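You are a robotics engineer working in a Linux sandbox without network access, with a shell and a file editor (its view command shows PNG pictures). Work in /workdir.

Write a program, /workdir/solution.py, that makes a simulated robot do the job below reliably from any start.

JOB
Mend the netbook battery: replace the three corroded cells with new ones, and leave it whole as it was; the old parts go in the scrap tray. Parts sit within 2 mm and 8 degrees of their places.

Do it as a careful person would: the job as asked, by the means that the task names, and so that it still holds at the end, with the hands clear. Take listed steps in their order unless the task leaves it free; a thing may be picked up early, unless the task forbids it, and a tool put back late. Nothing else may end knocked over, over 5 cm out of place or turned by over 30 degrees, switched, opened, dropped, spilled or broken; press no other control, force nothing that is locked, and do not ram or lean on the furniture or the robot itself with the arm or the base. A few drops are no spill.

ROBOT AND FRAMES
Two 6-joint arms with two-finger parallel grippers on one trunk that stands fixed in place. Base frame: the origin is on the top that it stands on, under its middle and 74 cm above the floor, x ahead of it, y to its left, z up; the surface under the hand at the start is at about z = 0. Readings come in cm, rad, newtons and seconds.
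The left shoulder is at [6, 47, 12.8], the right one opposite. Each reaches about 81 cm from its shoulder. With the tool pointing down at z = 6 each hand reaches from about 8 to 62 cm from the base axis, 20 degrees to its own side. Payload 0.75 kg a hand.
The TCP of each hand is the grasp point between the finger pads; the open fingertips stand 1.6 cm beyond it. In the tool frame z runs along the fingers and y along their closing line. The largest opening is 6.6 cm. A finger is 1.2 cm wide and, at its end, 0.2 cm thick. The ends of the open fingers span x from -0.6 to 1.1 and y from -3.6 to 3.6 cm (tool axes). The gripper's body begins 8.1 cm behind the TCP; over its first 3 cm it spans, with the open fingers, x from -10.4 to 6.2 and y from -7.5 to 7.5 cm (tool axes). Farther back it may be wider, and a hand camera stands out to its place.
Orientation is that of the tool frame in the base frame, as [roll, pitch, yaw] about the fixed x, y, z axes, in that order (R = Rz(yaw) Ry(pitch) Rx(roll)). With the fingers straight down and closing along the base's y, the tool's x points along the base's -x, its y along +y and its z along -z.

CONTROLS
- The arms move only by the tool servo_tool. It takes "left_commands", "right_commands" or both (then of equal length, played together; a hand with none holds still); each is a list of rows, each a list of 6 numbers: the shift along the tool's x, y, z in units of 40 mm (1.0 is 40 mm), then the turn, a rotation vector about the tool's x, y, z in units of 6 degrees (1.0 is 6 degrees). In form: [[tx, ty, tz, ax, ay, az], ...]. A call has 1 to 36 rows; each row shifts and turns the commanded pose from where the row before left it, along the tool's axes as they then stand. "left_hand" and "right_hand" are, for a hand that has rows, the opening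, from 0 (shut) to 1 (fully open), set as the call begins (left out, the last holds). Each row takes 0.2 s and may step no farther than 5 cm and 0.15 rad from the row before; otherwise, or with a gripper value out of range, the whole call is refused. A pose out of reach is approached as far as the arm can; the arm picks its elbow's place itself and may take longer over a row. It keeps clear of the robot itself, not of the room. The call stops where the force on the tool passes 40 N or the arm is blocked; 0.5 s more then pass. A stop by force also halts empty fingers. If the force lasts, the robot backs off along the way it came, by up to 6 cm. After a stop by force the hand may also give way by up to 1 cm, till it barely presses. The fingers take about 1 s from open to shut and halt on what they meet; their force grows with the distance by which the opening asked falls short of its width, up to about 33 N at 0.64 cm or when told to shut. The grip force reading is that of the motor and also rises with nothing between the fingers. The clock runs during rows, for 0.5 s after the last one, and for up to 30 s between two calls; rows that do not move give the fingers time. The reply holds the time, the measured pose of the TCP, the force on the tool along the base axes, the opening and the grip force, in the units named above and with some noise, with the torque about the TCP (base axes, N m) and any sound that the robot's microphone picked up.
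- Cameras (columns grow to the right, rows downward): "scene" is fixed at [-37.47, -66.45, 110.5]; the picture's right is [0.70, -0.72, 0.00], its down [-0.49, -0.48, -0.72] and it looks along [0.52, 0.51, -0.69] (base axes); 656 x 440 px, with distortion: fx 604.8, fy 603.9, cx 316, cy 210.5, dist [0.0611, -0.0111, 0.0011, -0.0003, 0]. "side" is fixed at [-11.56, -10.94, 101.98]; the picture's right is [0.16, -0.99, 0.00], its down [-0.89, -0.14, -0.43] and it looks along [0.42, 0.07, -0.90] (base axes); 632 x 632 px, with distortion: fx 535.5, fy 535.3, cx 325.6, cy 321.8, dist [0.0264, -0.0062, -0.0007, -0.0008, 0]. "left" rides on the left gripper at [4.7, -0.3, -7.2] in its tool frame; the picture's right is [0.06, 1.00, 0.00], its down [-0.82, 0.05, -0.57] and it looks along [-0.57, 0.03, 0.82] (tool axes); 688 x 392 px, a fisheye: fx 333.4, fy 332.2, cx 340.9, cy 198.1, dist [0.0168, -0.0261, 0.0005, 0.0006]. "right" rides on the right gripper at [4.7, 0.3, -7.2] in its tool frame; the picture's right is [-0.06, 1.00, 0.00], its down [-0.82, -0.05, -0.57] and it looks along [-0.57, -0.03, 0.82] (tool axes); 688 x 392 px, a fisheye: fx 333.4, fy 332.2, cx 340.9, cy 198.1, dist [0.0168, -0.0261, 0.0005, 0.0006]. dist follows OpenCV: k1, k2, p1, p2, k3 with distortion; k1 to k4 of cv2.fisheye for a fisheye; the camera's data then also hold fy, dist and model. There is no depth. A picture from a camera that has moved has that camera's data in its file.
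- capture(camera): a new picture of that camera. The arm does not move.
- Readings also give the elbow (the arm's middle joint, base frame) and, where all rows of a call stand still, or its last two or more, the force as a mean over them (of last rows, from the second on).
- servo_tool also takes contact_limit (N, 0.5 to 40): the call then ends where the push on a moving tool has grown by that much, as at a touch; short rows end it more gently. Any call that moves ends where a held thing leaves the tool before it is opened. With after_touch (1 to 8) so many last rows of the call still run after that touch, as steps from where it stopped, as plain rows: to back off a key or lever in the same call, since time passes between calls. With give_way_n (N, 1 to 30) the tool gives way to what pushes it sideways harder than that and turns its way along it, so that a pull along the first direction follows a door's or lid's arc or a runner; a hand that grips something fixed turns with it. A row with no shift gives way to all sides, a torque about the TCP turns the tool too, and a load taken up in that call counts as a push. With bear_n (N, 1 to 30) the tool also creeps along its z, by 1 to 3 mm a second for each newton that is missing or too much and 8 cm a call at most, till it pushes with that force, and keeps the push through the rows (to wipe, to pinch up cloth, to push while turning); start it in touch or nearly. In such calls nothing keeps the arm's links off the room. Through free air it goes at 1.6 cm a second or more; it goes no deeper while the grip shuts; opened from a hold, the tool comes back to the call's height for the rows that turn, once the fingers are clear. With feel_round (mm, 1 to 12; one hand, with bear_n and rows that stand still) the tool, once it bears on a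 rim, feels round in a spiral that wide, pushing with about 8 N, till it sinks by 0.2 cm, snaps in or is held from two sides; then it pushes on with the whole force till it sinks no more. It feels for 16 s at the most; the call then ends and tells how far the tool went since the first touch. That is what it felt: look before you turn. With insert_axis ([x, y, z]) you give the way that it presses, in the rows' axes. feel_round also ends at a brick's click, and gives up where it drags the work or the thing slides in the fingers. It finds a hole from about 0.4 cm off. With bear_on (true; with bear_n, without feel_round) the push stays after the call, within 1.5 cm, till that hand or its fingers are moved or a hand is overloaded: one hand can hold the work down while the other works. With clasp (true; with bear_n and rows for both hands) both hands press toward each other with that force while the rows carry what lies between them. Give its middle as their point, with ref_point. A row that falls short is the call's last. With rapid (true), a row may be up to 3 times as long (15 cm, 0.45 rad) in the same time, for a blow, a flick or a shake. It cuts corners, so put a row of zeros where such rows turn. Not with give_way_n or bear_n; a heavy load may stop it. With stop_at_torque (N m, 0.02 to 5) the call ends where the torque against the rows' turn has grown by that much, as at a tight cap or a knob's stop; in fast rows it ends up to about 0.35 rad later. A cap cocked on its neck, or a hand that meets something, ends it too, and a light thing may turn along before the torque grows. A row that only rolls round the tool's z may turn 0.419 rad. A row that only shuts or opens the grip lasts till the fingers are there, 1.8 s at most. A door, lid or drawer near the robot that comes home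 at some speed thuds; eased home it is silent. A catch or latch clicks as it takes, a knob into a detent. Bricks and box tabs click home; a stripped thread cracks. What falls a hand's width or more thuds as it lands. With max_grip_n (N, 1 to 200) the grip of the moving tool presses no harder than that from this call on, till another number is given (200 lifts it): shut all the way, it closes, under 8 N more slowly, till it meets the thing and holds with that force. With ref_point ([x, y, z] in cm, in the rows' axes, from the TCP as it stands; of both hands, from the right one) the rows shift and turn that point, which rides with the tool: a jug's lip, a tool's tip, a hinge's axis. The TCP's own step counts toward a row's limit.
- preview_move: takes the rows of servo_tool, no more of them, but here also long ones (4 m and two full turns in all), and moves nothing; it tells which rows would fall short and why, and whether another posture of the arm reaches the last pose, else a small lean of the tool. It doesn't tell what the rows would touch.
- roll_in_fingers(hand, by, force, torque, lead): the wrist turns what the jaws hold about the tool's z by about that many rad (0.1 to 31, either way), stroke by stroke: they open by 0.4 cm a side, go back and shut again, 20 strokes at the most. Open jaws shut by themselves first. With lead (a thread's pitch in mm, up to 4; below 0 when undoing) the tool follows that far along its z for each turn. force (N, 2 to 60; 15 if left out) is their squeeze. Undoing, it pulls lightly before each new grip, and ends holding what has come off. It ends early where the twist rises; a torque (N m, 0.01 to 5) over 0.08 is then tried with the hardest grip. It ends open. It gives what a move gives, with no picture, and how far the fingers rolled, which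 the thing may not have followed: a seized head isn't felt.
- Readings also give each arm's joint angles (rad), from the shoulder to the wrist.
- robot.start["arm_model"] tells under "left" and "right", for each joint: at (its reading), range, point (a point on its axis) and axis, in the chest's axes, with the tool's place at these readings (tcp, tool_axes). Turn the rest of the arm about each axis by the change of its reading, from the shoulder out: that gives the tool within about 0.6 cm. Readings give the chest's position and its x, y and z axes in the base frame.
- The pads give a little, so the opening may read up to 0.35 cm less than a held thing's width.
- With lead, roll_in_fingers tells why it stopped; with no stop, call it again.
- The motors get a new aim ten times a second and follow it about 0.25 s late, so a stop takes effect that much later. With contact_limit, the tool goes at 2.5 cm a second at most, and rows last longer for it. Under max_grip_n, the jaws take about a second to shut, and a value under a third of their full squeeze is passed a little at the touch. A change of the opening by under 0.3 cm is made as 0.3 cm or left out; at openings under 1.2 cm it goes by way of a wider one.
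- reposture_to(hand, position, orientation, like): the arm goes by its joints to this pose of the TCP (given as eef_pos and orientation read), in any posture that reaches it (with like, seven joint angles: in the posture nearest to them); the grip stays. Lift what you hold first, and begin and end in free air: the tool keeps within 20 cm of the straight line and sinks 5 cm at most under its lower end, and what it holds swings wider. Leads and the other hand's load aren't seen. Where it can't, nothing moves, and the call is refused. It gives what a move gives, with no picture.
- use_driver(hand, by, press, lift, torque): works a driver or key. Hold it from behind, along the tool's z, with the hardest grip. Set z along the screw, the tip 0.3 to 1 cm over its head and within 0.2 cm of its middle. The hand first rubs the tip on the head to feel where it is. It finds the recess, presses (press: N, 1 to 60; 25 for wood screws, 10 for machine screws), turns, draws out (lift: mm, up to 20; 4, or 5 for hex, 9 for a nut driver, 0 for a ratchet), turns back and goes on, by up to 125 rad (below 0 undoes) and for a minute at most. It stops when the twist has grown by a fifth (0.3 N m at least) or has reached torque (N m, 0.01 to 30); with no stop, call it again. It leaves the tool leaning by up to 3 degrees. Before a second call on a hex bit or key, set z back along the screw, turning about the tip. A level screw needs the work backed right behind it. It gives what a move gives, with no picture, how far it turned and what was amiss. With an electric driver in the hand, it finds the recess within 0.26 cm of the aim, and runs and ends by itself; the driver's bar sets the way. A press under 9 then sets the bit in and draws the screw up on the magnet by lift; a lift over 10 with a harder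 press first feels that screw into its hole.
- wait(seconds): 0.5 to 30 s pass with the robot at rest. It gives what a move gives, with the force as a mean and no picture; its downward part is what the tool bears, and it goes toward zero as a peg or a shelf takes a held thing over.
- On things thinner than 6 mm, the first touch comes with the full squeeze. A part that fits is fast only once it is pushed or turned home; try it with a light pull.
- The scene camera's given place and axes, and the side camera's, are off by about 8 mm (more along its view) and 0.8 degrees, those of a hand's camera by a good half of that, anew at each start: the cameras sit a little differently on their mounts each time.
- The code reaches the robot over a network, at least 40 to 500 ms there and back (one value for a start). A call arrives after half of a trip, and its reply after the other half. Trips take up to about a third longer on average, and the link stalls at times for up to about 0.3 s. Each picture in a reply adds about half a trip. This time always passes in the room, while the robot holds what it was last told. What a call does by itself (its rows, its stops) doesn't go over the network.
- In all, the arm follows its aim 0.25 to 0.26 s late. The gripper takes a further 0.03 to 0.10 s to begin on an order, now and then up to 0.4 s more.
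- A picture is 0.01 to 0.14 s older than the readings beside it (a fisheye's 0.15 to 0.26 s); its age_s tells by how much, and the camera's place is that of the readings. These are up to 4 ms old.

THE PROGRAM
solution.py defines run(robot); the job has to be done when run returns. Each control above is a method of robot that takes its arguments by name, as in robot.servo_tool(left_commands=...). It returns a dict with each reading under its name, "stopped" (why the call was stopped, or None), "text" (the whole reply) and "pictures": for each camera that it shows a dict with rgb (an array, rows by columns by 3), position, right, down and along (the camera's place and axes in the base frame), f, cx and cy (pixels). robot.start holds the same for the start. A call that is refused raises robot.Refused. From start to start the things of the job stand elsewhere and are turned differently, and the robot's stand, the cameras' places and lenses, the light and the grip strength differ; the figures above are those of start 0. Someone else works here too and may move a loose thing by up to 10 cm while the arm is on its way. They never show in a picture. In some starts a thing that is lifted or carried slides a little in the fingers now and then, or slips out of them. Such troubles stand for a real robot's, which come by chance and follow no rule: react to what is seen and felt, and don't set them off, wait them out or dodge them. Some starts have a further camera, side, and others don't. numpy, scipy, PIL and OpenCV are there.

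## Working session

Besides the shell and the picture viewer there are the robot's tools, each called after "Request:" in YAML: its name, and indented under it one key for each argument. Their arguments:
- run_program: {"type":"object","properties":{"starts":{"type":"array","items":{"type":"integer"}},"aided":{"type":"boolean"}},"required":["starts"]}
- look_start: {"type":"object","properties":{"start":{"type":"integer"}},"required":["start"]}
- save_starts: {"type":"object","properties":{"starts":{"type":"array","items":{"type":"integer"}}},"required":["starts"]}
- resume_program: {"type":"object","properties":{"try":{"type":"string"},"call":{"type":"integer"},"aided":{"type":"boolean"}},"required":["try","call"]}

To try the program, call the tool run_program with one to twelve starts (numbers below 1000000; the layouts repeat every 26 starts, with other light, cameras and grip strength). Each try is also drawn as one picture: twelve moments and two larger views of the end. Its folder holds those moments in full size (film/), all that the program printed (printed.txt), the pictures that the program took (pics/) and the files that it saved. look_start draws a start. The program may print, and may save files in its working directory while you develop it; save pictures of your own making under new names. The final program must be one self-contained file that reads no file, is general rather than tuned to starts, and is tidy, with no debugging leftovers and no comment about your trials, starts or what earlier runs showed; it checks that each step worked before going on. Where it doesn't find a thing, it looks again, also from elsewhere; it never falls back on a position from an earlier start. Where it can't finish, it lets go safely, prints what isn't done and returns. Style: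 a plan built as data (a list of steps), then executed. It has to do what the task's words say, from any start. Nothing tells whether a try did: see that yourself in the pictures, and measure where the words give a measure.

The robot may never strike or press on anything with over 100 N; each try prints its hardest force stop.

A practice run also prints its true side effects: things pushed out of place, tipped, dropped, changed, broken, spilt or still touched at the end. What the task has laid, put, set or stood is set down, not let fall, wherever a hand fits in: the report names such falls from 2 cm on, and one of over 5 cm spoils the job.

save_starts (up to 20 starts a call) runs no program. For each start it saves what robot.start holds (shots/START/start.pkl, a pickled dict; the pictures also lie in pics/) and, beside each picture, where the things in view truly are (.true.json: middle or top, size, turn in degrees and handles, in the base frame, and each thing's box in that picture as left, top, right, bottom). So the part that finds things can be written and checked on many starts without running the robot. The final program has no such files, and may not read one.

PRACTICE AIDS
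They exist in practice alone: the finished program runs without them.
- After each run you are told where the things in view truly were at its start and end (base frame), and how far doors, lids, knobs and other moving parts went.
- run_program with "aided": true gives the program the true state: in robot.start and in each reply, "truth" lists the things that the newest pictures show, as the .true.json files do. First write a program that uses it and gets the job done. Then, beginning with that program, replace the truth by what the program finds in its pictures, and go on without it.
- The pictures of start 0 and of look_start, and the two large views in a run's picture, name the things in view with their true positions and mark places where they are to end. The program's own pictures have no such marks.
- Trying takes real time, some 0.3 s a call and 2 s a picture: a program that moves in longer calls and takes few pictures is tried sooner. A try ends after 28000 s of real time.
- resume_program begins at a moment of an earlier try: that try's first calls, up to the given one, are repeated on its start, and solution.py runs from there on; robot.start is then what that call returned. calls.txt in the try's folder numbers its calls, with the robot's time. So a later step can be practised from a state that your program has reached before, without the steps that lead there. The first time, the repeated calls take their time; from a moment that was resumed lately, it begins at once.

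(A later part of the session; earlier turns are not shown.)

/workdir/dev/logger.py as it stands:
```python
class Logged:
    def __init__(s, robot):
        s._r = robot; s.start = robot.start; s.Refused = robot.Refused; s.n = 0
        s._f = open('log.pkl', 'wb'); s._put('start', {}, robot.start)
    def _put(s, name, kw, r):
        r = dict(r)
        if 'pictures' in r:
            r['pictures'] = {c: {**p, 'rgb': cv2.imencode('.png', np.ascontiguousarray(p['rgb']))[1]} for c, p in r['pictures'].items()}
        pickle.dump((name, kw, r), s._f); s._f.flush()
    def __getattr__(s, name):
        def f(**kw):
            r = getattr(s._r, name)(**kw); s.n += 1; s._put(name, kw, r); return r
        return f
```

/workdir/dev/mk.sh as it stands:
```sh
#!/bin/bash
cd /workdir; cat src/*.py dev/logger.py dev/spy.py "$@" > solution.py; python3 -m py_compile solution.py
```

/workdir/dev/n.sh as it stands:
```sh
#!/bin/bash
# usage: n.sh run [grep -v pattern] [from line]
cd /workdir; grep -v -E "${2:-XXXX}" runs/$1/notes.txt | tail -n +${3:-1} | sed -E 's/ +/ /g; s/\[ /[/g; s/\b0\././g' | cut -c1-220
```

```bash
cd /workdir; cp -r src dev/src_080; dev/mk.sh; tail -c 600 solution.py; cat dev/sum.sh
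```

```text
(' '.join(map(str, a))[:75])
_lift = Worker.lift
def _spy_lift(s):
    global fit_near
    real = fit_near
    def noted(view, model, place, sd, *a):
        f = real(view, model, place, sd, *a); note('  hangs?', 'low end %.2f' % apply(f.place, CASE.spine)[:, 2].min(), 'prior %.2f' % place[2, 3], _f(f)); return f
    fit_near = noted
    try: _lift(s)
    finally: fit_near = real
Worker.lift = _spy_lift
_wrap(Worker, 'draw_aside', lambda s, r, c: note('  DRAWN', _p(c.place), 'tip', apply(s.arm.pose, TIP)))
_wrap(Worker, 'make_room', lambda s, r, c, g: r and note('  NUDGED near', _p(c.place)))
#!/bin/bash
# usage: sum.sh 029  -> anomalies in each run
cd /workdir; for d in runs/$1_*; do r=${d#runs/}; echo "== $r unseen: $(grep unseen $d/notes.txt | awk '{printf "%s ",$3}')"; dev/n.sh $r | grep -E "hangs.*sh (0?\.[89]|1)|DRAWN|NUDGED|DROP|TROUBLE|STOP|FAIL|recognise.*True|lower False" | sed -E "s/ sd \[[^]]*\]//; s/ p-?0?\.0\)/)/; s/ d \[.*//" | grep -v "scrap tray FAIL.*sh \(1\|.9\)" | cut -c1-${2:-150}; done
```

Request:
run_program:
  starts: [352,353,354,355,356,357,358,359,360,361,362,363]

```text
start 352: the program ran to its end; ended at 507 s after 341 calls; force stops 0; side effects: none; picture: runs/080_start352/film.png
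truly, at the start (base frame, cm): green cell middle [23.7, 37.1, 0.9], turned -159.0 degrees; green cell middle [46.3, 10.9, 0.9], turned 86.0 degrees; green cell middle [42.6, 24.9, 0.9], turned 42.0 degrees; battery lid middle [35.6, 18.0, 2.2], turned -90.0 degrees; scrap tray top [42.4, -9.4, 0.4], turned -76.0 degrees; scrap tray middle [42.4, -9.4, 1.2], turned -76.0 degrees; cell rest middle [37.6, 41.5, 0.7], turned -90.0 degrees; battery case middle [35.6, 18.0, 1.4], turned -90.0 degrees; battery leaflet middle [66.3, 20.8, 13.3], turned -90.0 degrees
truly, at the end (base frame, cm): green cell middle [35.8, 24.2, 1.1], turned -90.0 degrees; green cell middle [35.8, 10.5, 1.2], turned -90.0 degrees; green cell middle [35.7, 17.4, 1.1], turned -90.0 degrees; battery lid middle [35.8, 17.3, 2.2], turned -90.0 degrees; corroded cell middle [46.5, -9.0, 1.3], turned -85.0 degrees; corroded cell middle [42.5, -8.6, 1.3], turned -96.0 degrees; corroded cell middle [38.9, -9.9, 1.3], turned -76.0 degrees; scrap tray top [42.8, -9.5, 0.4], turned -76.0 degrees; cell rest middle [37.6, 41.5, 0.7], turned -90.0 degrees; battery case middle [35.8, 17.3, 1.4], turned -90.0 degrees; scrap tray middle [42.8, -9.5, 1.2], turned -76.0 degrees; battery leaflet middle [66.3, 20.8, 13.3], turned -90.0 degrees
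The battery is mended.

start 353: the program ran to its end; ended at 589 s after 367 calls; force stops 0; side effects: none; picture: runs/080_start353/film.png
truly, at the start (base frame, cm): green cell middle [18.5, 8.5, 0.9], turned -12.0 degrees; green cell middle [26.7, 33.0, 0.9], turned -10.0 degrees; green cell middle [18.5, 32.3, 0.9], turned -161.0 degrees; battery lid middle [30.6, 18.0, 2.2], turned -90.0 degrees; scrap tray top [19.2, -1.9, 0.4], turned -84.0 degrees; cell rest middle [31.6, 41.3, 0.7], turned -112.0 degrees; battery case middle [30.6, 18.0, 1.4], turned -90.0 degrees; battery leaflet middle [56.2, 27.8, 13.3], turned -95.0 degrees
truly, at the end (base frame, cm): green cell middle [31.0, 10.7, 1.1], turned -90.0 degrees; green cell middle [31.0, 17.6, 1.2], turned -90.0 degrees; green cell middle [31.0, 24.5, 1.2], turned -90.0 degrees; battery lid middle [31.0, 17.6, 2.2], turned -90.0 degrees; corroded cell middle [19.1, -1.9, 1.3], turned 95.0 degrees; corroded cell middle [22.8, -1.6, 1.3], turned 95.0 degrees; corroded cell middle [16.4, -2.1, 1.3], turned 95.0 degrees; scrap tray top [19.1, -1.8, 0.4], turned -84.0 degrees; cell rest middle [31.6, 41.3, 0.7], turned -112.0 degrees; battery case middle [31.0, 17.6, 1.4], turned -90.0 degrees; battery leaflet middle [56.2, 27.8, 13.3], turned -95.0 degrees; scrap tray middle [19.1, -1.8, 1.2], turned -84.0 degrees
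The battery is mended.

start 354: the program ran to its end; ended at 494 s after 358 calls; force stops 0; side effects: none; picture: runs/080_start354/film.png
truly, at the start (base frame, cm): green cell middle [33.4, 24.2, 0.9], turned 54.0 degrees; green cell middle [4.5, 27.1, 0.9], turned -2.0 degrees; green cell middle [40.5, 44.1, 0.9], turned -45.0 degrees; battery lid middle [25.6, 18.0, 2.2], turned -90.0 degrees; scrap tray top [28.0, -10.9, 0.4], turned -116.0 degrees; scrap tray middle [28.0, -10.9, 1.2], turned -116.0 degrees; cell rest middle [27.6, 41.5, 0.7], turned -90.0 degrees; battery case middle [25.6, 18.0, 1.4], turned -90.0 degrees; battery leaflet middle [56.5, 18.0, 13.3], turned -90.0 degrees
truly, at the end (base frame, cm): green cell middle [25.1, 11.0, 1.2], turned -90.0 degrees; green cell middle [25.1, 17.9, 1.2], turned -90.0 degrees; green cell middle [25.0, 24.9, 1.1], turned -90.0 degrees; battery lid middle [25.1, 17.9, 2.2], turned -90.0 degrees; corroded cell middle [31.3, -12.6, 1.3], turned -115.0 degrees; corroded cell middle [28.1, -11.1, 1.3], turned -116.0 degrees; corroded cell middle [24.9, -9.4, 1.3], turned -116.0 degrees; scrap tray top [28.0, -10.9, 0.4], turned -116.0 degrees; cell rest middle [27.6, 41.5, 0.7], turned -90.0 degrees; battery case middle [25.1, 17.9, 1.4], turned -90.0 degrees; scrap tray middle [28.0, -10.9, 1.2], turned -116.0 degrees; battery leaflet middle [56.5, 18.0, 13.3], turned -90.0 degrees
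The battery is mended.

start 355: the program ran to its end; ended at 579 s after 368 calls; force stops 0; side effects: none; picture: runs/080_start355/film.png
truly, at the start (base frame, cm): green cell middle [46.4, 22.9, 0.9], turned -168.0 degrees; green cell middle [19.9, 31.9, 0.9], turned 137.0 degrees; green cell middle [44.7, 35.2, 0.9], turned -39.0 degrees; battery lid middle [35.6, 28.0, 2.2], turned -90.0 degrees; scrap tray top [34.7, 0.5, 0.4], turned -76.0 degrees; battery case middle [35.6, 28.0, 1.4], turned -90.0 degrees; cell rest middle [37.6, 51.5, 0.7], turned -90.0 degrees; battery leaflet middle [63.9, 15.2, 13.3], turned -88.0 degrees
truly, at the end (base frame, cm): green cell middle [36.1, 20.4, 1.2], turned -89.0 degrees; green cell middle [35.9, 34.2, 1.1], turned -89.0 degrees; green cell middle [35.9, 27.3, 1.2], turned -89.0 degrees; battery lid middle [36.0, 27.3, 2.2], turned -89.0 degrees; corroded cell middle [34.2, 0.1, 1.3], turned -76.0 degrees; corroded cell middle [37.9, 0.9, 1.3], turned -76.0 degrees; corroded cell middle [31.5, -0.6, 1.3], turned -75.0 degrees; scrap tray top [34.7, 0.4, 0.4], turned -76.0 degrees; battery case middle [36.0, 27.3, 1.4], turned -89.0 degrees; cell rest middle [37.6, 51.5, 0.7], turned -90.0 degrees; scrap tray middle [34.7, 0.4, 1.2], turned -76.0 degrees; battery leaflet middle [63.9, 15.2, 13.3], turned -88.0 degrees
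The battery is mended.

start 356: the program ran to its end; ended at 495 s after 338 calls; force stops 0; side effects: none; picture: runs/080_start356/film.png
truly, at the start (base frame, cm): green cell middle [6.7, 31.2, 0.9], turned 105.0 degrees; green cell middle [38.4, 44.6, 0.9], turned -111.0 degrees; green cell middle [13.0, 22.8, 0.9], turned 131.0 degrees; battery lid middle [25.6, 23.0, 2.2], turned -90.0 degrees; scrap tray top [29.6, -0.5, 0.4], turned -106.0 degrees; cell rest middle [27.6, 46.5, 0.7], turned -90.0 degrees; battery leaflet middle [55.4, 30.6, 13.3], turned -95.0 degrees; battery case middle [25.6, 23.0, 1.4], turned -90.0 degrees
truly, at the end (base frame, cm): green cell middle [25.7, 22.5, 1.2], turned -90.0 degrees; green cell middle [25.5, 29.5, 1.2], turned -89.0 degrees; green cell middle [25.8, 15.7, 1.2], turned -89.0 degrees; battery lid middle [25.7, 22.6, 2.2], turned -89.0 degrees; corroded cell middle [30.0, 0.3, 1.3], turned 73.0 degrees; corroded cell middle [32.9, -1.6, 1.3], turned -106.0 degrees; corroded cell middle [26.6, 0.8, 1.3], turned 73.0 degrees; scrap tray top [29.6, -0.5, 0.4], turned -106.0 degrees; battery case middle [25.7, 22.6, 1.4], turned -89.0 degrees; cell rest middle [27.6, 46.5, 0.7], turned -90.0 degrees; battery leaflet middle [55.4, 30.6, 13.3], turned -95.0 degrees; scrap tray middle [29.6, -0.5, 1.2], turned -106.0 degrees
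The battery is mended.

start 357: the program ran to its end; ended at 518 s after 356 calls; force stops 0; side effects: none; picture: runs/080_start357/film.png
truly, at the start (base frame, cm): green cell middle [37.3, 42.1, 0.9], turned -106.0 degrees; green cell middle [11.5, 34.3, 0.9], turned -135.0 degrees; green cell middle [34.9, 22.1, 0.9], turned 14.0 degrees; battery lid middle [25.6, 28.0, 2.2], turned -90.0 degrees; scrap tray top [21.4, 2.7, 0.4], turned -59.0 degrees; battery case middle [25.6, 28.0, 1.4], turned -90.0 degrees; battery leaflet middle [52.9, 38.2, 13.3], turned -94.0 degrees; cell rest middle [27.6, 51.5, 0.7], turned -90.0 degrees; scrap tray middle [21.4, 2.7, 1.2], turned -59.0 degrees
truly, at the end (base frame, cm): green cell middle [25.6, 34.1, 1.2], turned -90.0 degrees; green cell middle [25.7, 27.3, 1.2], turned -90.0 degrees; green cell middle [25.7, 20.4, 1.2], turned -90.0 degrees; battery lid middle [25.7, 27.3, 2.2], turned -90.0 degrees; corroded cell middle [21.6, 2.6, 1.3], turned 121.0 degrees; corroded cell middle [24.4, 4.5, 1.3], turned 121.0 degrees; corroded cell middle [18.5, 0.8, 1.3], turned 120.0 degrees; scrap tray top [21.4, 2.8, 0.4], turned -59.0 degrees; battery case middle [25.7, 27.3, 1.4], turned -90.0 degrees; battery leaflet middle [52.9, 38.2, 13.3], turned -94.0 degrees; cell rest middle [27.6, 51.5, 0.7], turned -90.0 degrees; scrap tray middle [21.4, 2.8, 1.2], turned -59.0 degrees
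The battery is mended.

start 358: the program ran to its end; ended at 589 s after 365 calls; force stops 0; side effects: none; picture: runs/080_start358/film.png
truly, at the start (base frame, cm): green cell middle [43.4, 28.4, 0.9], turned 112.0 degrees; green cell middle [23.8, 32.4, 0.9], turned 176.0 degrees; green cell middle [22.6, 17.0, 0.9], turned 109.0 degrees; battery lid middle [35.6, 18.0, 2.2], turned -90.0 degrees; scrap tray top [40.3, -10.3, 0.4], turned -129.0 degrees; scrap tray middle [40.3, -10.3, 1.2], turned -129.0 degrees; battery case middle [35.6, 18.0, 1.4], turned -90.0 degrees; cell rest middle [37.6, 41.5, 0.7], turned -90.0 degrees; battery leaflet middle [65.7, 20.6, 13.3], turned -90.0 degrees
truly, at the end (base frame, cm): green cell middle [35.8, 17.4, 1.2], turned -89.0 degrees; green cell middle [35.7, 24.3, 1.2], turned -89.0 degrees; green cell middle [36.0, 10.4, 1.2], turned -89.0 degrees; battery lid middle [35.9, 17.3, 2.2], turned -89.0 degrees; corroded cell middle [41.0, -11.0, 1.3], turned -137.0 degrees; corroded cell middle [43.7, -13.4, 1.3], turned -127.0 degrees; corroded cell middle [38.0, -8.7, 1.3], turned -128.0 degrees; scrap tray top [40.3, -10.4, 0.4], turned -129.0 degrees; battery case middle [35.9, 17.3, 1.4], turned -89.0 degrees; cell rest middle [37.6, 41.5, 0.7], turned -90.0 degrees; scrap tray middle [40.3, -10.4, 1.2], turned -129.0 degrees; battery leaflet middle [65.7, 20.6, 13.3], turned -90.0 degrees
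lay new cell 1 in, red end to plus: the new cell slipped out of the fingers
put the lid on: the lid slipped out of the fingers
The battery is mended.

start 359: the program ran to its end; ended at 604 s after 365 calls; force stops 0; side effects: none; picture: runs/080_start359/film.png
truly, at the start (base frame, cm): green cell middle [10.7, 31.2, 0.9], turned 0.0 degrees; green cell middle [12.9, 20.6, 0.9], turned -161.0 degrees; green cell middle [37.7, 26.2, 0.9], turned 78.0 degrees; battery lid middle [30.6, 18.0, 2.2], turned -90.0 degrees; scrap tray top [33.9, -11.3, 0.4], turned -96.0 degrees; cell rest middle [32.6, 41.5, 0.7], turned -90.0 degrees; scrap tray middle [33.9, -11.3, 1.2], turned -96.0 degrees; battery case middle [30.6, 18.0, 1.4], turned -90.0 degrees
truly, at the end (base frame, cm): green cell middle [31.0, 24.4, 1.2], turned -88.0 degrees; green cell middle [31.2, 17.5, 1.2], turned -89.0 degrees; green cell middle [31.4, 10.6, 1.2], turned -88.0 degrees; battery lid middle [31.2, 17.5, 2.2], turned -88.0 degrees; corroded cell middle [34.9, -10.7, 1.3], turned -87.0 degrees; corroded cell middle [37.9, -12.0, 1.3], turned -96.0 degrees; corroded cell middle [30.7, -11.1, 1.3], turned -97.0 degrees; scrap tray top [34.1, -11.4, 0.4], turned -97.0 degrees; cell rest middle [32.6, 41.5, 0.7], turned -90.0 degrees; battery case middle [31.2, 17.5, 1.4], turned -88.0 degrees; scrap tray middle [34.1, -11.4, 1.2], turned -97.0 degrees; battery leaflet middle [57.0, 14.4, 13.3], turned -92.0 degrees
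The battery is mended.

start 360: the program ran to its end; ended at 570 s after 360 calls; force stops 0; side effects: none; picture: runs/080_start360/film.png
truly, at the start (base frame, cm): green cell middle [45.6, 36.5, 0.9], turned -81.0 degrees; green cell middle [20.6, 41.4, 0.9], turned -119.0 degrees; green cell middle [39.6, 12.2, 0.9], turned -90.0 degrees; battery lid middle [30.6, 18.0, 2.2], turned -90.0 degrees; scrap tray top [24.6, -7.5, 0.4], turned -114.0 degrees; cell rest middle [32.6, 41.5, 0.7], turned -90.0 degrees; battery case middle [30.6, 18.0, 1.4], turned -90.0 degrees
truly, at the end (base frame, cm): green cell middle [31.1, 17.0, 1.2], turned -87.0 degrees; green cell middle [30.8, 23.8, 1.1], turned -87.0 degrees; green cell middle [31.4, 10.0, 1.2], turned -87.0 degrees; battery lid middle [31.2, 16.9, 2.2], turned -87.0 degrees; corroded cell middle [25.0, -7.9, 1.3], turned -115.0 degrees; corroded cell middle [27.4, -9.0, 1.3], turned -117.0 degrees; corroded cell middle [21.8, -6.6, 1.3], turned -115.0 degrees; scrap tray top [25.0, -7.8, 0.4], turned -115.0 degrees; cell rest middle [32.6, 41.5, 0.7], turned -90.0 degrees; battery case middle [31.2, 16.9, 1.4], turned -87.0 degrees; scrap tray middle [25.0, -7.8, 1.2], turned -115.0 degrees; battery leaflet middle [58.0, 9.4, 13.3], turned -81.0 degrees
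The battery is mended.

start 361: the program ran to its end; ended at 537 s after 364 calls; force stops 0; side effects: none; picture: runs/080_start361/film.png
truly, at the start (base frame, cm): green cell middle [48.9, 52.4, 0.9], turned -119.0 degrees; green cell middle [43.7, 19.2, 0.9], turned 159.0 degrees; green cell middle [27.6, 11.2, 0.9], turned 9.0 degrees; battery lid middle [35.6, 18.0, 2.2], turned -90.0 degrees; scrap tray top [39.2, -8.7, 0.4], turned -129.0 degrees; cell rest middle [37.6, 41.5, 0.7], turned -90.0 degrees; battery case middle [35.6, 18.0, 1.4], turned -90.0 degrees; battery leaflet middle [61.8, 23.7, 13.3], turned -83.0 degrees; scrap tray middle [39.2, -8.7, 1.2], turned -129.0 degrees
truly, at the end (base frame, cm): green cell middle [35.8, 24.3, 1.2], turned -91.0 degrees; green cell middle [35.7, 17.4, 1.2], turned -91.0 degrees; green cell middle [35.6, 10.5, 1.1], turned -91.0 degrees; battery lid middle [35.7, 17.4, 2.2], turned -91.0 degrees; corroded cell middle [43.1, -12.2, 1.3], turned -128.0 degrees; corroded cell middle [39.7, -9.3, 1.3], turned -128.0 degrees; corroded cell middle [37.1, -7.1, 1.3], turned -127.0 degrees; scrap tray top [39.2, -8.7, 0.4], turned -129.0 degrees; battery case middle [35.7, 17.4, 1.4], turned -91.0 degrees; cell rest middle [37.6, 41.5, 0.7], turned -90.0 degrees; scrap tray middle [39.2, -8.7, 1.2], turned -129.0 degrees; battery leaflet middle [61.8, 23.7, 13.3], turned -83.0 degrees
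The battery is mended.

start 362: the program ran to its end; ended at 640 s after 443 calls; force stops 0; side effects: none; picture: runs/080_start362/film.png
truly, at the start (base frame, cm): green cell middle [38.3, 26.4, 0.9], turned -163.0 degrees; green cell middle [15.1, 23.7, 0.9], turned -20.0 degrees; green cell middle [39.9, 15.3, 0.9], turned 143.0 degrees; battery lid middle [30.6, 18.0, 2.2], turned -90.0 degrees; scrap tray top [34.4, -10.7, 0.4], turned -67.0 degrees; scrap tray middle [34.4, -10.7, 1.2], turned -67.0 degrees; cell rest middle [32.6, 41.5, 0.7], turned -90.0 degrees; battery case middle [30.6, 18.0, 1.4], turned -90.0 degrees; battery leaflet middle [58.1, 30.8, 13.3], turned -81.0 degrees
truly, at the end (base frame, cm): green cell middle [31.1, 23.9, 1.2], turned -91.0 degrees; green cell middle [31.0, 17.0, 1.2], turned -91.0 degrees; green cell middle [30.9, 10.1, 1.2], turned -91.0 degrees; battery lid middle [31.0, 17.0, 2.2], turned -91.0 degrees; corroded cell middle [34.3, -9.9, 1.3], turned -89.0 degrees; corroded cell middle [30.2, -12.0, 1.3], turned -78.0 degrees; corroded cell middle [37.2, -10.0, 1.3], turned -70.0 degrees; scrap tray top [34.4, -10.8, 0.4], turned -67.0 degrees; cell rest middle [32.6, 41.5, 0.7], turned -90.0 degrees; battery case middle [31.0, 17.0, 1.4], turned -91.0 degrees; scrap tray middle [34.4, -10.8, 1.2], turned -67.0 degrees; battery leaflet middle [58.1, 30.8, 13.3], turned -81.0 degrees
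put corroded cell 3 in the scrap tray: the corroded cell slipped out of the
lay new cell 2 in, red end to plus: the new cell has swung round in the fin
The battery is mended.

start 363: the program ran to its end; ended at 612 s after 373 calls; force stops 0; side effects: none; picture: runs/080_start363/film.png
truly, at the start (base frame, cm): green cell middle [14.2, 33.2, 0.9], turned 59.0 degrees; green cell middle [39.2, 19.0, 0.9], turned -114.0 degrees; green cell middle [39.4, 31.7, 0.9], turned 1.0 degrees; battery lid middle [30.6, 18.0, 2.2], turned -90.0 degrees; scrap tray top [35.4, -11.0, 0.4], turned -130.0 degrees; cell rest middle [32.6, 41.5, 0.7], turned -90.0 degrees; battery case middle [30.6, 18.0, 1.4], turned -90.0 degrees; scrap tray middle [35.4, -11.0, 1.2], turned -130.0 degrees; battery leaflet middle [56.4, 21.1, 13.3], turned -87.0 degrees
truly, at the end (base frame, cm): green cell middle [30.7, 24.7, 1.2], turned -89.0 degrees; green cell middle [30.8, 11.0, 1.2], turned -90.0 degrees; green cell middle [30.6, 17.8, 1.2], turned -90.0 degrees; battery lid middle [30.7, 17.8, 2.2], turned -89.0 degrees; corroded cell middle [37.7, -14.6, 1.3], turned -143.0 degrees; corroded cell middle [36.4, -11.7, 1.3], turned -128.0 degrees; corroded cell middle [33.7, -9.4, 1.3], turned -129.0 degrees; scrap tray top [35.4, -10.9, 0.4], turned -129.0 degrees; cell rest middle [32.6, 41.5, 0.7], turned -90.0 degrees; battery case middle [30.7, 17.8, 1.4], turned -89.0 degrees; scrap tray middle [35.4, -10.9, 1.2], turned -129.0 degrees; battery leaflet middle [56.4, 21.1, 13.3], turned -87.0 degrees
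lay new cell 1 in, red end to plus: the new cell slipped out of the fingers
The battery is mended.
```

```bash
cd /workdir; dev/sum.sh 080 130 | head -50; cat src/00_head.py src/10_geometry.py src/20_vision.py
```

```text
== 080_start352 unseen: 0.04 -0.04 -0.11 -0.10 
== 080_start353 unseen: -0.09 -0.21 -0.32 -0.33 
[156] refit scrap tray FAIL (18.82 -2.44 -.05 y94.8) sh .00 iv .38 n 48
[156] refit scrap tray FAIL (18.82 -2.44 -.05 y94.8) sh .00 iv .38 n 48
[160] recognise scrap tray True (18.81 -2.41 -.03 y94.9)
[305] lower False (30.97 16.78 2.15 y-90.8) [.14 .11 .63 .56]
== 080_start354 unseen: 0.02 -0.01 0.01 0.00 
== 080_start355 unseen: -0.03 0.02 -0.12 -0.12 
[299] lower False (35.52 26.72 2.15 y-89.8) [.13 .47 .66 .36]
== 080_start356 unseen: 0.02 0.06 0.00 0.00 
== 080_start357 unseen: -0.03 -0.11 -0.09 -0.12 
== 080_start358 unseen: -0.03 -0.15 -0.24 -0.21 
[186] STOP left stopped in row 18 (left hand): the held thing left the tool; the commanded pose is now the measured one []
[186] TROUBLE the new cell slipped out of the fingers ['fit_cell:1765', 'seat:1470', 'watch:1294', 'travel:1181', 'go:1146', 'chec
[190] recognise new cell True (28.42 14.11 .89 y-151.0)
[311] STOP left stopped in row 8 (left hand): the held thing left the tool; the commanded pose is now the measured one []
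[311] TROUBLE the lid slipped out of the fingers ['put_lid_on:1796', 'take:1411', '_spy_lift:1983', 'lift:1390', 'rise:1194', 'go:
[315] recognise lid True (46.19 10.80 -.06 y-89.1)
== 080_start359 unseen: -0.07 -0.15 -0.19 -0.15 
[209] lower False (31.57 10.81 1.25 y-88.4) [.45 .01 -.11 3.02]
== 080_start360 unseen: -0.07 -0.10 -0.10 -0.11 
== 080_start361 unseen: -0.08 -0.05 0.07 0.08 
== 080_start362 unseen: -0.10 -0.18 -0.19 -0.14 -0.15 
[156] STOP left stopped in row 5 (left hand): the held thing left the tool; the commanded pose is now the measured one []
[156] TROUBLE the corroded cell slipped out of the fingers ['scrap:1702', 'take:1411', '_spy_lift:1983', 'lift:1390', 'rise:1194',
[162] recognise corroded cell True (29.98 25.22 .91 y-88.9)
[254] lower False (30.24 18.13 1.24 y-88.6) [.46 .29 1.06 21.62]
[265] lower False (30.45 17.96 1.26 y-88.9) [.28 .1 1.12 24.85]
[265] TROUBLE the new cell has swung round in the fingers ['fit_cell:1765', 'seat:1464']
[303] lower False (30.48 17.90 1.23 y-89.0) [.47 .29 1.07 21.8 ]
== 080_start363 unseen: -0.07 -0.11 -0.25 -0.24 
[189] STOP left stopped in row 5 (left hand): the held thing left the tool; the commanded pose is now the measured one []
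[189] TROUBLE the new cell slipped out of the fingers ['fit_cell:1764', 'take:1411', '_spy_lift:1983', 'lift:1390', 'rise:1194', '
[197] recognise new cell True (39.35 18.78 .87 y-113.6)
"""Mends the netbook battery: three corroded cells go to the scrap tray and three new ones take their place.

The left hand does the work and finds everything with its own camera; the right hand holds the case down while
the lid is pulled off. PLAN, at the end, lists the steps. Lengths are in cm."""

import copy
from itertools import product

import cv2
import numpy as np
from scipy.optimize import least_squares
from scipy.spatial.transform import Rotation

# ---------------------------------------------------------------- geometry

X, Y, Z = np.eye(3)
inv = np.linalg.inv
norm = np.linalg.norm


def turn(axis, degrees):
    return Rotation.from_rotvec(np.radians(degrees) * np.asarray(axis, float)).as_matrix()


def pose(R=np.eye(3), p=(0, 0, 0)):
    T = np.eye(4)
    T[:3, :3], T[:3, 3] = R, p
    return T


def shift(x=0.0, y=0.0, z=0.0):
    return pose(p=(x, y, z))


def flat(x, y, yaw, z=0.0):
    return pose(turn(Z, yaw), (x, y, z))


def from_twist(v):
    return pose(Rotation.from_rotvec(v[3:]).as_matrix(), v[:3])


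def to_twist(T):
    return np.r_[T[:3, 3], Rotation.from_matrix(T[:3, :3]).as_rotvec()]


def apply(T, points):
    return np.asarray(points, float) @ T[:3, :3].T + T[:3, 3]


def unit(v):
    return v / (norm(v, axis=-1, keepdims=True) + 1e-12)


def yaw_of(T):
    return np.degrees(np.arctan2(T[1, 0], T[0, 0]))


def wrap(degrees, period=360.0):
    return (degrees + period / 2) % period - period / 2


def levelled(T):
    return flat(T[0, 3], T[1, 3], yaw_of(T), T[2, 3])


def slope_of(T):
    return np.degrees(np.arcsin(np.clip(T[2, 0], -1, 1)))


def unrolled(T):
    return levelled(T) @ pose(turn(Y, -slope_of(T)))


def raised(T, cm):
    return shift(z=cm) @ T


def apart(A, B):
    return norm(A[:2, 3] - B[:2, 3])


def spread(cm, degrees):
    """Standard deviations of a pose, as a twist."""
    return np.r_[np.broadcast_to(cm, 3), np.radians(np.broadcast_to(degrees, 3))]


# ---------------------------------------------------------------- pictures

WOOD = np.array([165.0, 140.0, 92.0])
# Each kind of edge: colour weights that read higher inside than outside, and the least step.
# A spotted thing's edge is any change of colour.
EDGE_KINDS = {
    "dark": ((-1.0, 0.0, 0.55), 14),
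    "finger": ((-1.0, -0.3, 0.3), 25),
    "white": ((0.2, 0.3, 0.5), 25),
    "green": ((-1.0, 1.0, 0.0), 12),
    "red": ((1.0, -1.0, 0.0), 25),
    "gold": ((1.0, 0.3, -0.6), 25),
    "spotted": ((0.0, 0.0, 0.0), 15),
}


class View:
    """A picture with its lens model; T is the camera's stated pose in the base frame."""

    def __init__(self, picture):
        self.raw = np.asarray(picture["rgb"], np.float32)
        self.rgb = self.raw
        self.size = np.array(self.raw.shape[1::-1])
        self.f = np.array([picture["f"], picture.get("fy", picture["f"])])
        self.c = np.array([picture["cx"], picture["cy"]])
        self.k = np.r_[picture.get("dist", []), np.zeros(5)][:5]
        self.fisheye = picture.get("model") == "fisheye"
        axes = np.c_[picture["right"], picture["down"], picture["along"]]
        self.T = pose(Rotation.from_matrix(axes).as_matrix(), picture["position"])
        self.hidden = np.zeros(self.raw.shape[:2], bool)

    def balance(self, gain=np.ones(3)):
        """Gives the table top its usual colour; keeps the gain given where too little of it shows."""
        v, u = np.mgrid[2:self.size[1]:8, 2:self.size[0]:8]
        uv = np.stack([u, v], -1)
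        downward = self.rays(uv) @ self.T[2, :3] < -0.6
        px = self.raw[v, u][downward & self.sees(uv)]
        r, g, b = px.T + 1
        wood = (r > 60) & (g / r > 0.62) & (g / r < 1.04) & (b / g < 0.84) & (b / g > 0.36)
        if wood.sum() > 150:
            gain = WOOD / np.median(px[wood], axis=0)
        self.rgb = (self.raw * gain).astype(np.float32)
        return gain

    def _bend(self, m):
        k = self.k
        r2 = (m * m).sum(-1, keepdims=True)
        if self.fisheye:
            return m * (1 + r2 * (k[0] + r2 * (k[1] + r2 * (k[2] + r2 * k[3]))))
        skew = 2 * m.prod(-1, keepdims=True) * k[[2, 3]] + (r2 + 2 * m * m) * k[[3, 2]]
        return m * (1 + r2 * (k[0] + r2 * (k[1] + r2 * k[4]))) + skew

    def project(self, P):
        """Pixels of points given in the camera's frame."""
        if self.fisheye:
            r = norm(P[..., :2], axis=-1, keepdims=True) + 1e-9
            m = P[..., :2] / r * np.minimum(np.arctan2(r, P[..., 2:]), 1.6)
        else:
            m = np.clip(P[..., :2] / np.maximum(P[..., 2:], 1e-3), -1.3, 1.3)
        return self._bend(m) * self.f + self.c

    def rays(self, uv):
        target = (np.asarray(uv, float) - self.c) / self.f
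        m = target.copy()
        for _ in range(8):
            m += target - self._bend(m)
        if self.fisheye:
            angle = norm(m, axis=-1, keepdims=True) + 1e-9
            return np.concatenate([m / angle * np.sin(angle), np.cos(angle)], -1)
        return unit(np.concatenate([m, np.ones_like(m[..., :1])], -1))

    def sees(self, uv, margin=3):
        """Which pixels lie in the picture and are not behind the fingers."""
        inside = ((uv > margin) & (uv < self.size - 1 - margin)).all(-1)
        if self.fisheye:
            inside &= norm((uv - self.c) / self.f, axis=-1) < 1.0
        ij = np.clip(np.rint(uv).astype(int), 0, self.size - 1)
        return inside & ~self.hidden[ij[..., 1], ij[..., 0]]

    def without(self, T, boxes):
        """This view with a thing at T (in the camera's frame) blanked out."""
        mask = self.hidden.astype(np.uint8)
        for lo, hi in boxes:
            cuts = np.linspace(lo[0], hi[0], int(hi[0] - lo[0]) + 2)
            for ends in zip(cuts, cuts[1:]):
                corners = [(x, y, z) for x in ends for y in (lo[1], hi[1]) for z in (lo[2], hi[2])]
                hull = cv2.convexHull(np.rint(self.project(apply(T, corners))).astype(np.int32))
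                cv2.fillConvexPoly(mask, hull, 1)
                cv2.polylines(mask, [hull], True, 1, 5)
        view = copy.copy(self)
        view.hidden = mask > 0
        return view

    def sample(self, uv):
        flat_uv = uv.reshape(-1, uv.shape[-2], 2).astype(np.float32)
        colours = cv2.remap(self.rgb, flat_uv[..., 0], flat_uv[..., 1], cv2.INTER_LINEAR,
                            borderMode=cv2.BORDER_REPLICATE)
        return colours.reshape(uv.shape[:-1] + (3,))


class Edges:
    """Points on a thing's edges, each with its tangent, its inward direction and its kind."""

    def __init__(self, P=(), along=(), inward=(), kind=()):
        self.P, self.along, self.inward = (np.reshape(a, (-1, 3)).astype(float) for a in (P, along, inward))
        self.kind = np.broadcast_to(np.asarray(kind, "U8"), len(self.P))

    def __add__(self, other):
        return Edges(*(np.concatenate([getattr(self, a), getattr(other, a)])
                       for a in ("P", "along", "inward", "kind")))

    def __getitem__(self, keep):
        return Edges(self.P[keep], self.along[keep], self.inward[keep], self.kind[keep])

    def __len__(self):
        return len(self.P)


def line(a, b, inward, kind, step=0.3, trim=0.12):
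    a, b = np.array(a, float), np.array(b, float)
    length = norm(b - a)
    n = max(1, int(round(length / step)))
    trim = min(trim / length, 0.4)
    t = trim + (1 - 2 * trim) * (np.arange(n) + 0.5) / n
    return Edges(a + t[:, None] * (b - a), np.tile((b - a) / length, (n, 1)), np.tile(inward, (n, 1)), kind)


def rectangle(x0, x1, y0, y1, z, kind, step=0.3, end_step=0.15):
    return (line((x0, y0, z), (x1, y0, z), Y, kind, step) + line((x0, y1, z), (x1, y1, z), -Y, kind, step)
            + line((x0, y0, z), (x0, y1, z), X, kind, end_step)
            + line((x1, y0, z), (x1, y1, z), -X, kind, end_step))


def arc(centre, u, v, radius, kind, count=16, inward=None, angles=(0, 360)):
    a = np.radians(angles[0] + (angles[1] - angles[0]) * (np.arange(count) + 0.5) / count)[:, None]
    out = np.cos(a) * u + np.sin(a) * v
    inward = -out if inward is None else np.tile(inward, (count, 1))
    return Edges(centre + radius * out, np.cos(a) * v - np.sin(a) * u, inward, kind)


def box(x, y, z):
    """A box from three ranges; a single number stands for plus and minus that much."""
    return np.array([(-r, r) if np.isscalar(r) else sorted(r) for r in (x, y, z)], float).T


def box_entry(eye, points, boxes):
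    """Where the sight line to each point first enters a box, as a share of the way there."""
    first = np.full(len(points), np.inf)
    d = points - eye
    d = np.where(np.abs(d) < 1e-9, 1e-9, d)
    for lo, hi in boxes:
        a, b = (lo - eye) / d, (hi - eye) / d
        near, far = np.minimum(a, b).max(1), np.maximum(a, b).min(1)
        first = np.where((near < far) & (far > 0), np.minimum(first, near), first)
    return first


def outline(boxes, eye, kind, others=(), step=0.4, end_step=0.15):
    """The edges of these boxes that stand out against the background, seen from eye."""
    edges = Edges()
    for lo, hi in boxes:
        for axis in range(3):
            i, j = (axis + 1) % 3, (axis + 2) % 3
            for si, sj in ((0, 0), (0, 1), (1, 0), (1, 1)):
                a = lo.copy()
                a[i], a[j] = (lo, hi)[si][i], (lo, hi)[sj][j]
                ni, nj = np.eye(3)[i] * (2 * si - 1), np.eye(3)[j] * (2 * sj - 1)
                if (ni @ (eye - a) > 0) != (nj @ (eye - a) > 0):
                    b = a.copy()
                    b[axis] = hi[axis]
                    edges += line(a, b, -(ni + nj), kind, end_step if axis else step)
    sight = edges.P - eye
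    out = unit(np.cross(edges.along, sight))
    out *= -np.sign((out * edges.inward).sum(1, keepdims=True))
    edges.inward = -out
    clear = np.ones(len(edges), bool)
    for gap in (0.001, 0.012):
        beside = edges.P + out * gap * norm(sight, axis=1, keepdims=True)
        clear &= np.isinf(box_entry(eye, beside, list(boxes) + list(others)))
    return edges[clear]


def unhidden(edges, eye, boxes, margin=0.1):
    """The edge points that these boxes do not cover."""
    keep = np.ones(len(edges), bool)
    for side in (-margin, 0, margin):
        keep &= box_entry(eye, edges.P + side * unit(edges.inward), boxes) > 0.997
    return edges[keep]


def edge_profiles(view, T, edges, reach):
    """How strongly the picture shows each edge at every pixel along its normal."""
    P = apply(T, edges.P)
    uv = view.project(P)
    tangent = unit(view.project(P + 0.01 * edges.along @ T[:3, :3].T) - uv)
    normal = tangent[:, ::-1] * (1, -1)
    inward = view.project(P + 0.01 * edges.inward @ T[:3, :3].T) - uv
    normal *= np.where((normal * inward).sum(1, keepdims=True) > 0, -1, 1)
    steps = np.arange(-reach - 3, reach + 4)
    track = uv[:, None] + steps[None, :, None] * normal[:, None]
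    colours = sum(view.sample(track + side * tangent[:, None]) for side in (-1.2, 0, 1.2)) / 3
    weights = np.array([EDGE_KINDS[k][0] for k in edges.kind])
    least = np.array([EDGE_KINDS[k][1] for k in edges.kind])[:, None]
    slope = colours[:, 2:-4] - colours[:, 4:-2] + 0.5 * (colours[:, 1:-5] - colours[:, 5:-1])
    step = colours[:, :-6] - colours[:, 6:]
    slope, step = (np.where(edges.kind[:, None] == "spotted", norm(change, axis=-1),
                            np.einsum("nsc,nc->ns", change, weights)) for change in (slope, step))
    dark = np.isin(edges.kind, ("dark", "finger"))[:, None]
    grey = np.abs(colours[:, :-6, 0] - colours[:, :-6, 2])
    fitting = np.where(dark, np.clip((42 - grey) / 18, 0, 1) * np.clip((150 - colours[:, :-6, 1]) / 30, 0, 1), 1)
    strength = np.clip(slope / least, 0, None) * (step > least) * fitting * view.sees(track[:, 3:-3])
    return uv, normal, slope, strength


def pixel_jacobian(view, T, edges, uv, normal):
    """Pixels that each edge point moves along its normal for a twist in the thing's frame."""
    moves = [np.broadcast_to(e, edges.P.shape) for e in np.eye(3)] + [np.cross(e, edges.P) for e in np.eye(3)]
    return np.stack([((view.project(apply(T, edges.P + 1e-4 * m)) - uv) * normal).sum(1) / 1e-4
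                     for m in moves], 1)


class Fit:
    """A thing's pose in the camera's frame with its covariance.

    in_view is the share of its edges that could be seen, share how many of those were found."""

    def __init__(self, T, in_view=0.0, share=0.0, count=0, cov=np.eye(6)):
        self.T, self.in_view, self.share, self.count, self.cov = T, in_view, share, count, cov
        self.sd = np.sqrt(np.diag(cov))


def visible_edges(view, T, model):
    edges = model(inv(T)[:3, 3])
    return edges[view.sees(view.project(apply(T, edges.P)))]


def search_pose(view, T, model, ranges):
    """The best pose on a grid of twists round T; ranges gives (half range, step) by twist index."""
    edges = visible_edges(view, T, model)
    if len(edges) < 8:
        return T
    grids = np.meshgrid(*[np.arange(-round(r / s), round(r / s) + 1) * s for r, s in ranges.values()])
    twists = np.zeros((grids[0].size, 6))
    twists[:, list(ranges)] = np.stack([g.ravel() for g in grids], 1)
    uv, normal, _, _ = edge_profiles(view, T, edges, 0)
    moved = twists @ pixel_jacobian(view, T, edges, uv, normal).T
    reach = int(min(np.abs(moved).max(), 90)) + 1
    strength = np.minimum(edge_profiles(view, T, edges, reach)[3], 2.5).astype(np.float32)
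    strength = cv2.GaussianBlur(cv2.dilate(strength, np.ones((1, 3))), (9, 1), 2)
    index = np.clip(np.rint(moved).astype(int) + reach, 0, 2 * reach)
    score = strength[np.arange(len(edges)), index].sum(1)
    return T @ from_twist(twists[score.argmax()])


def find_edges(view, T, edges, reach):
    """The offset in pixels of the likeliest picture edge from each model edge."""
    uv, normal, slope, strength = edge_profiles(view, T, edges, reach + 1)
    offsets = np.arange(-reach, reach + 1)
    peak = (slope[:, 1:-1] >= slope[:, :-2]) & (slope[:, 1:-1] >= slope[:, 2:])
    score = np.sqrt(strength[:, 1:-1]) * peak * np.exp(-0.5 * (offsets / (0.8 * reach)) ** 2)
    rows, best = np.arange(len(edges)), score.argmax(1)
    a, b, c = (slope[rows, best + i] for i in range(3))
    offset = offsets[best] + np.clip(0.5 * (a - c) / np.minimum(a - 2 * b + c, -1e-6), -0.5, 0.5)
    return uv, normal, offset, score[rows, best] > 0.3


def fit_pose(view, prior, model, sd, start=None, reaches=(12, 8, 5, 3, 3)):
    """Refines a pose on the picture's edges; sd says how far it may stray from the prior."""
    T = prior if start is None else start
    for reach in reaches:
        edges = visible_edges(view, T, model)
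        if len(edges) < 8:
            return Fit(T)
        uv, normal, offset, found = find_edges(view, T, edges, reach)
        J = pixel_jacobian(view, T, edges, uv, normal)
        strayed, step = to_twist(inv(prior) @ T), np.zeros(6)
        for scale in np.geomspace(reach, max(0.5, reach / 6), 5):
            w = found / (1 + ((offset - J @ step) / scale) ** 2) ** 2 / 1.5
            H = J.T @ (J * w[:, None]) + np.diag(sd ** -2.0)
            step = np.linalg.solve(H, J.T @ (w * offset) - strayed / sd ** 2)
        T = T @ from_twist(step)
    good = found & (np.abs(offset - J @ step) < np.clip(0.09 * view.f[0] / norm(apply(T, edges.P), axis=1), 1.2, 2.5))
    lengthwise = np.abs(edges.along[:, 0]) > 0.7
    share = min([good.mean()] + [good[group].mean() for group in (lengthwise, ~lengthwise) if group.sum() > 8])
    return Fit(T, len(edges) / len(model(inv(T)[:3, 3])), share, int(good.sum()), inv(H))
```

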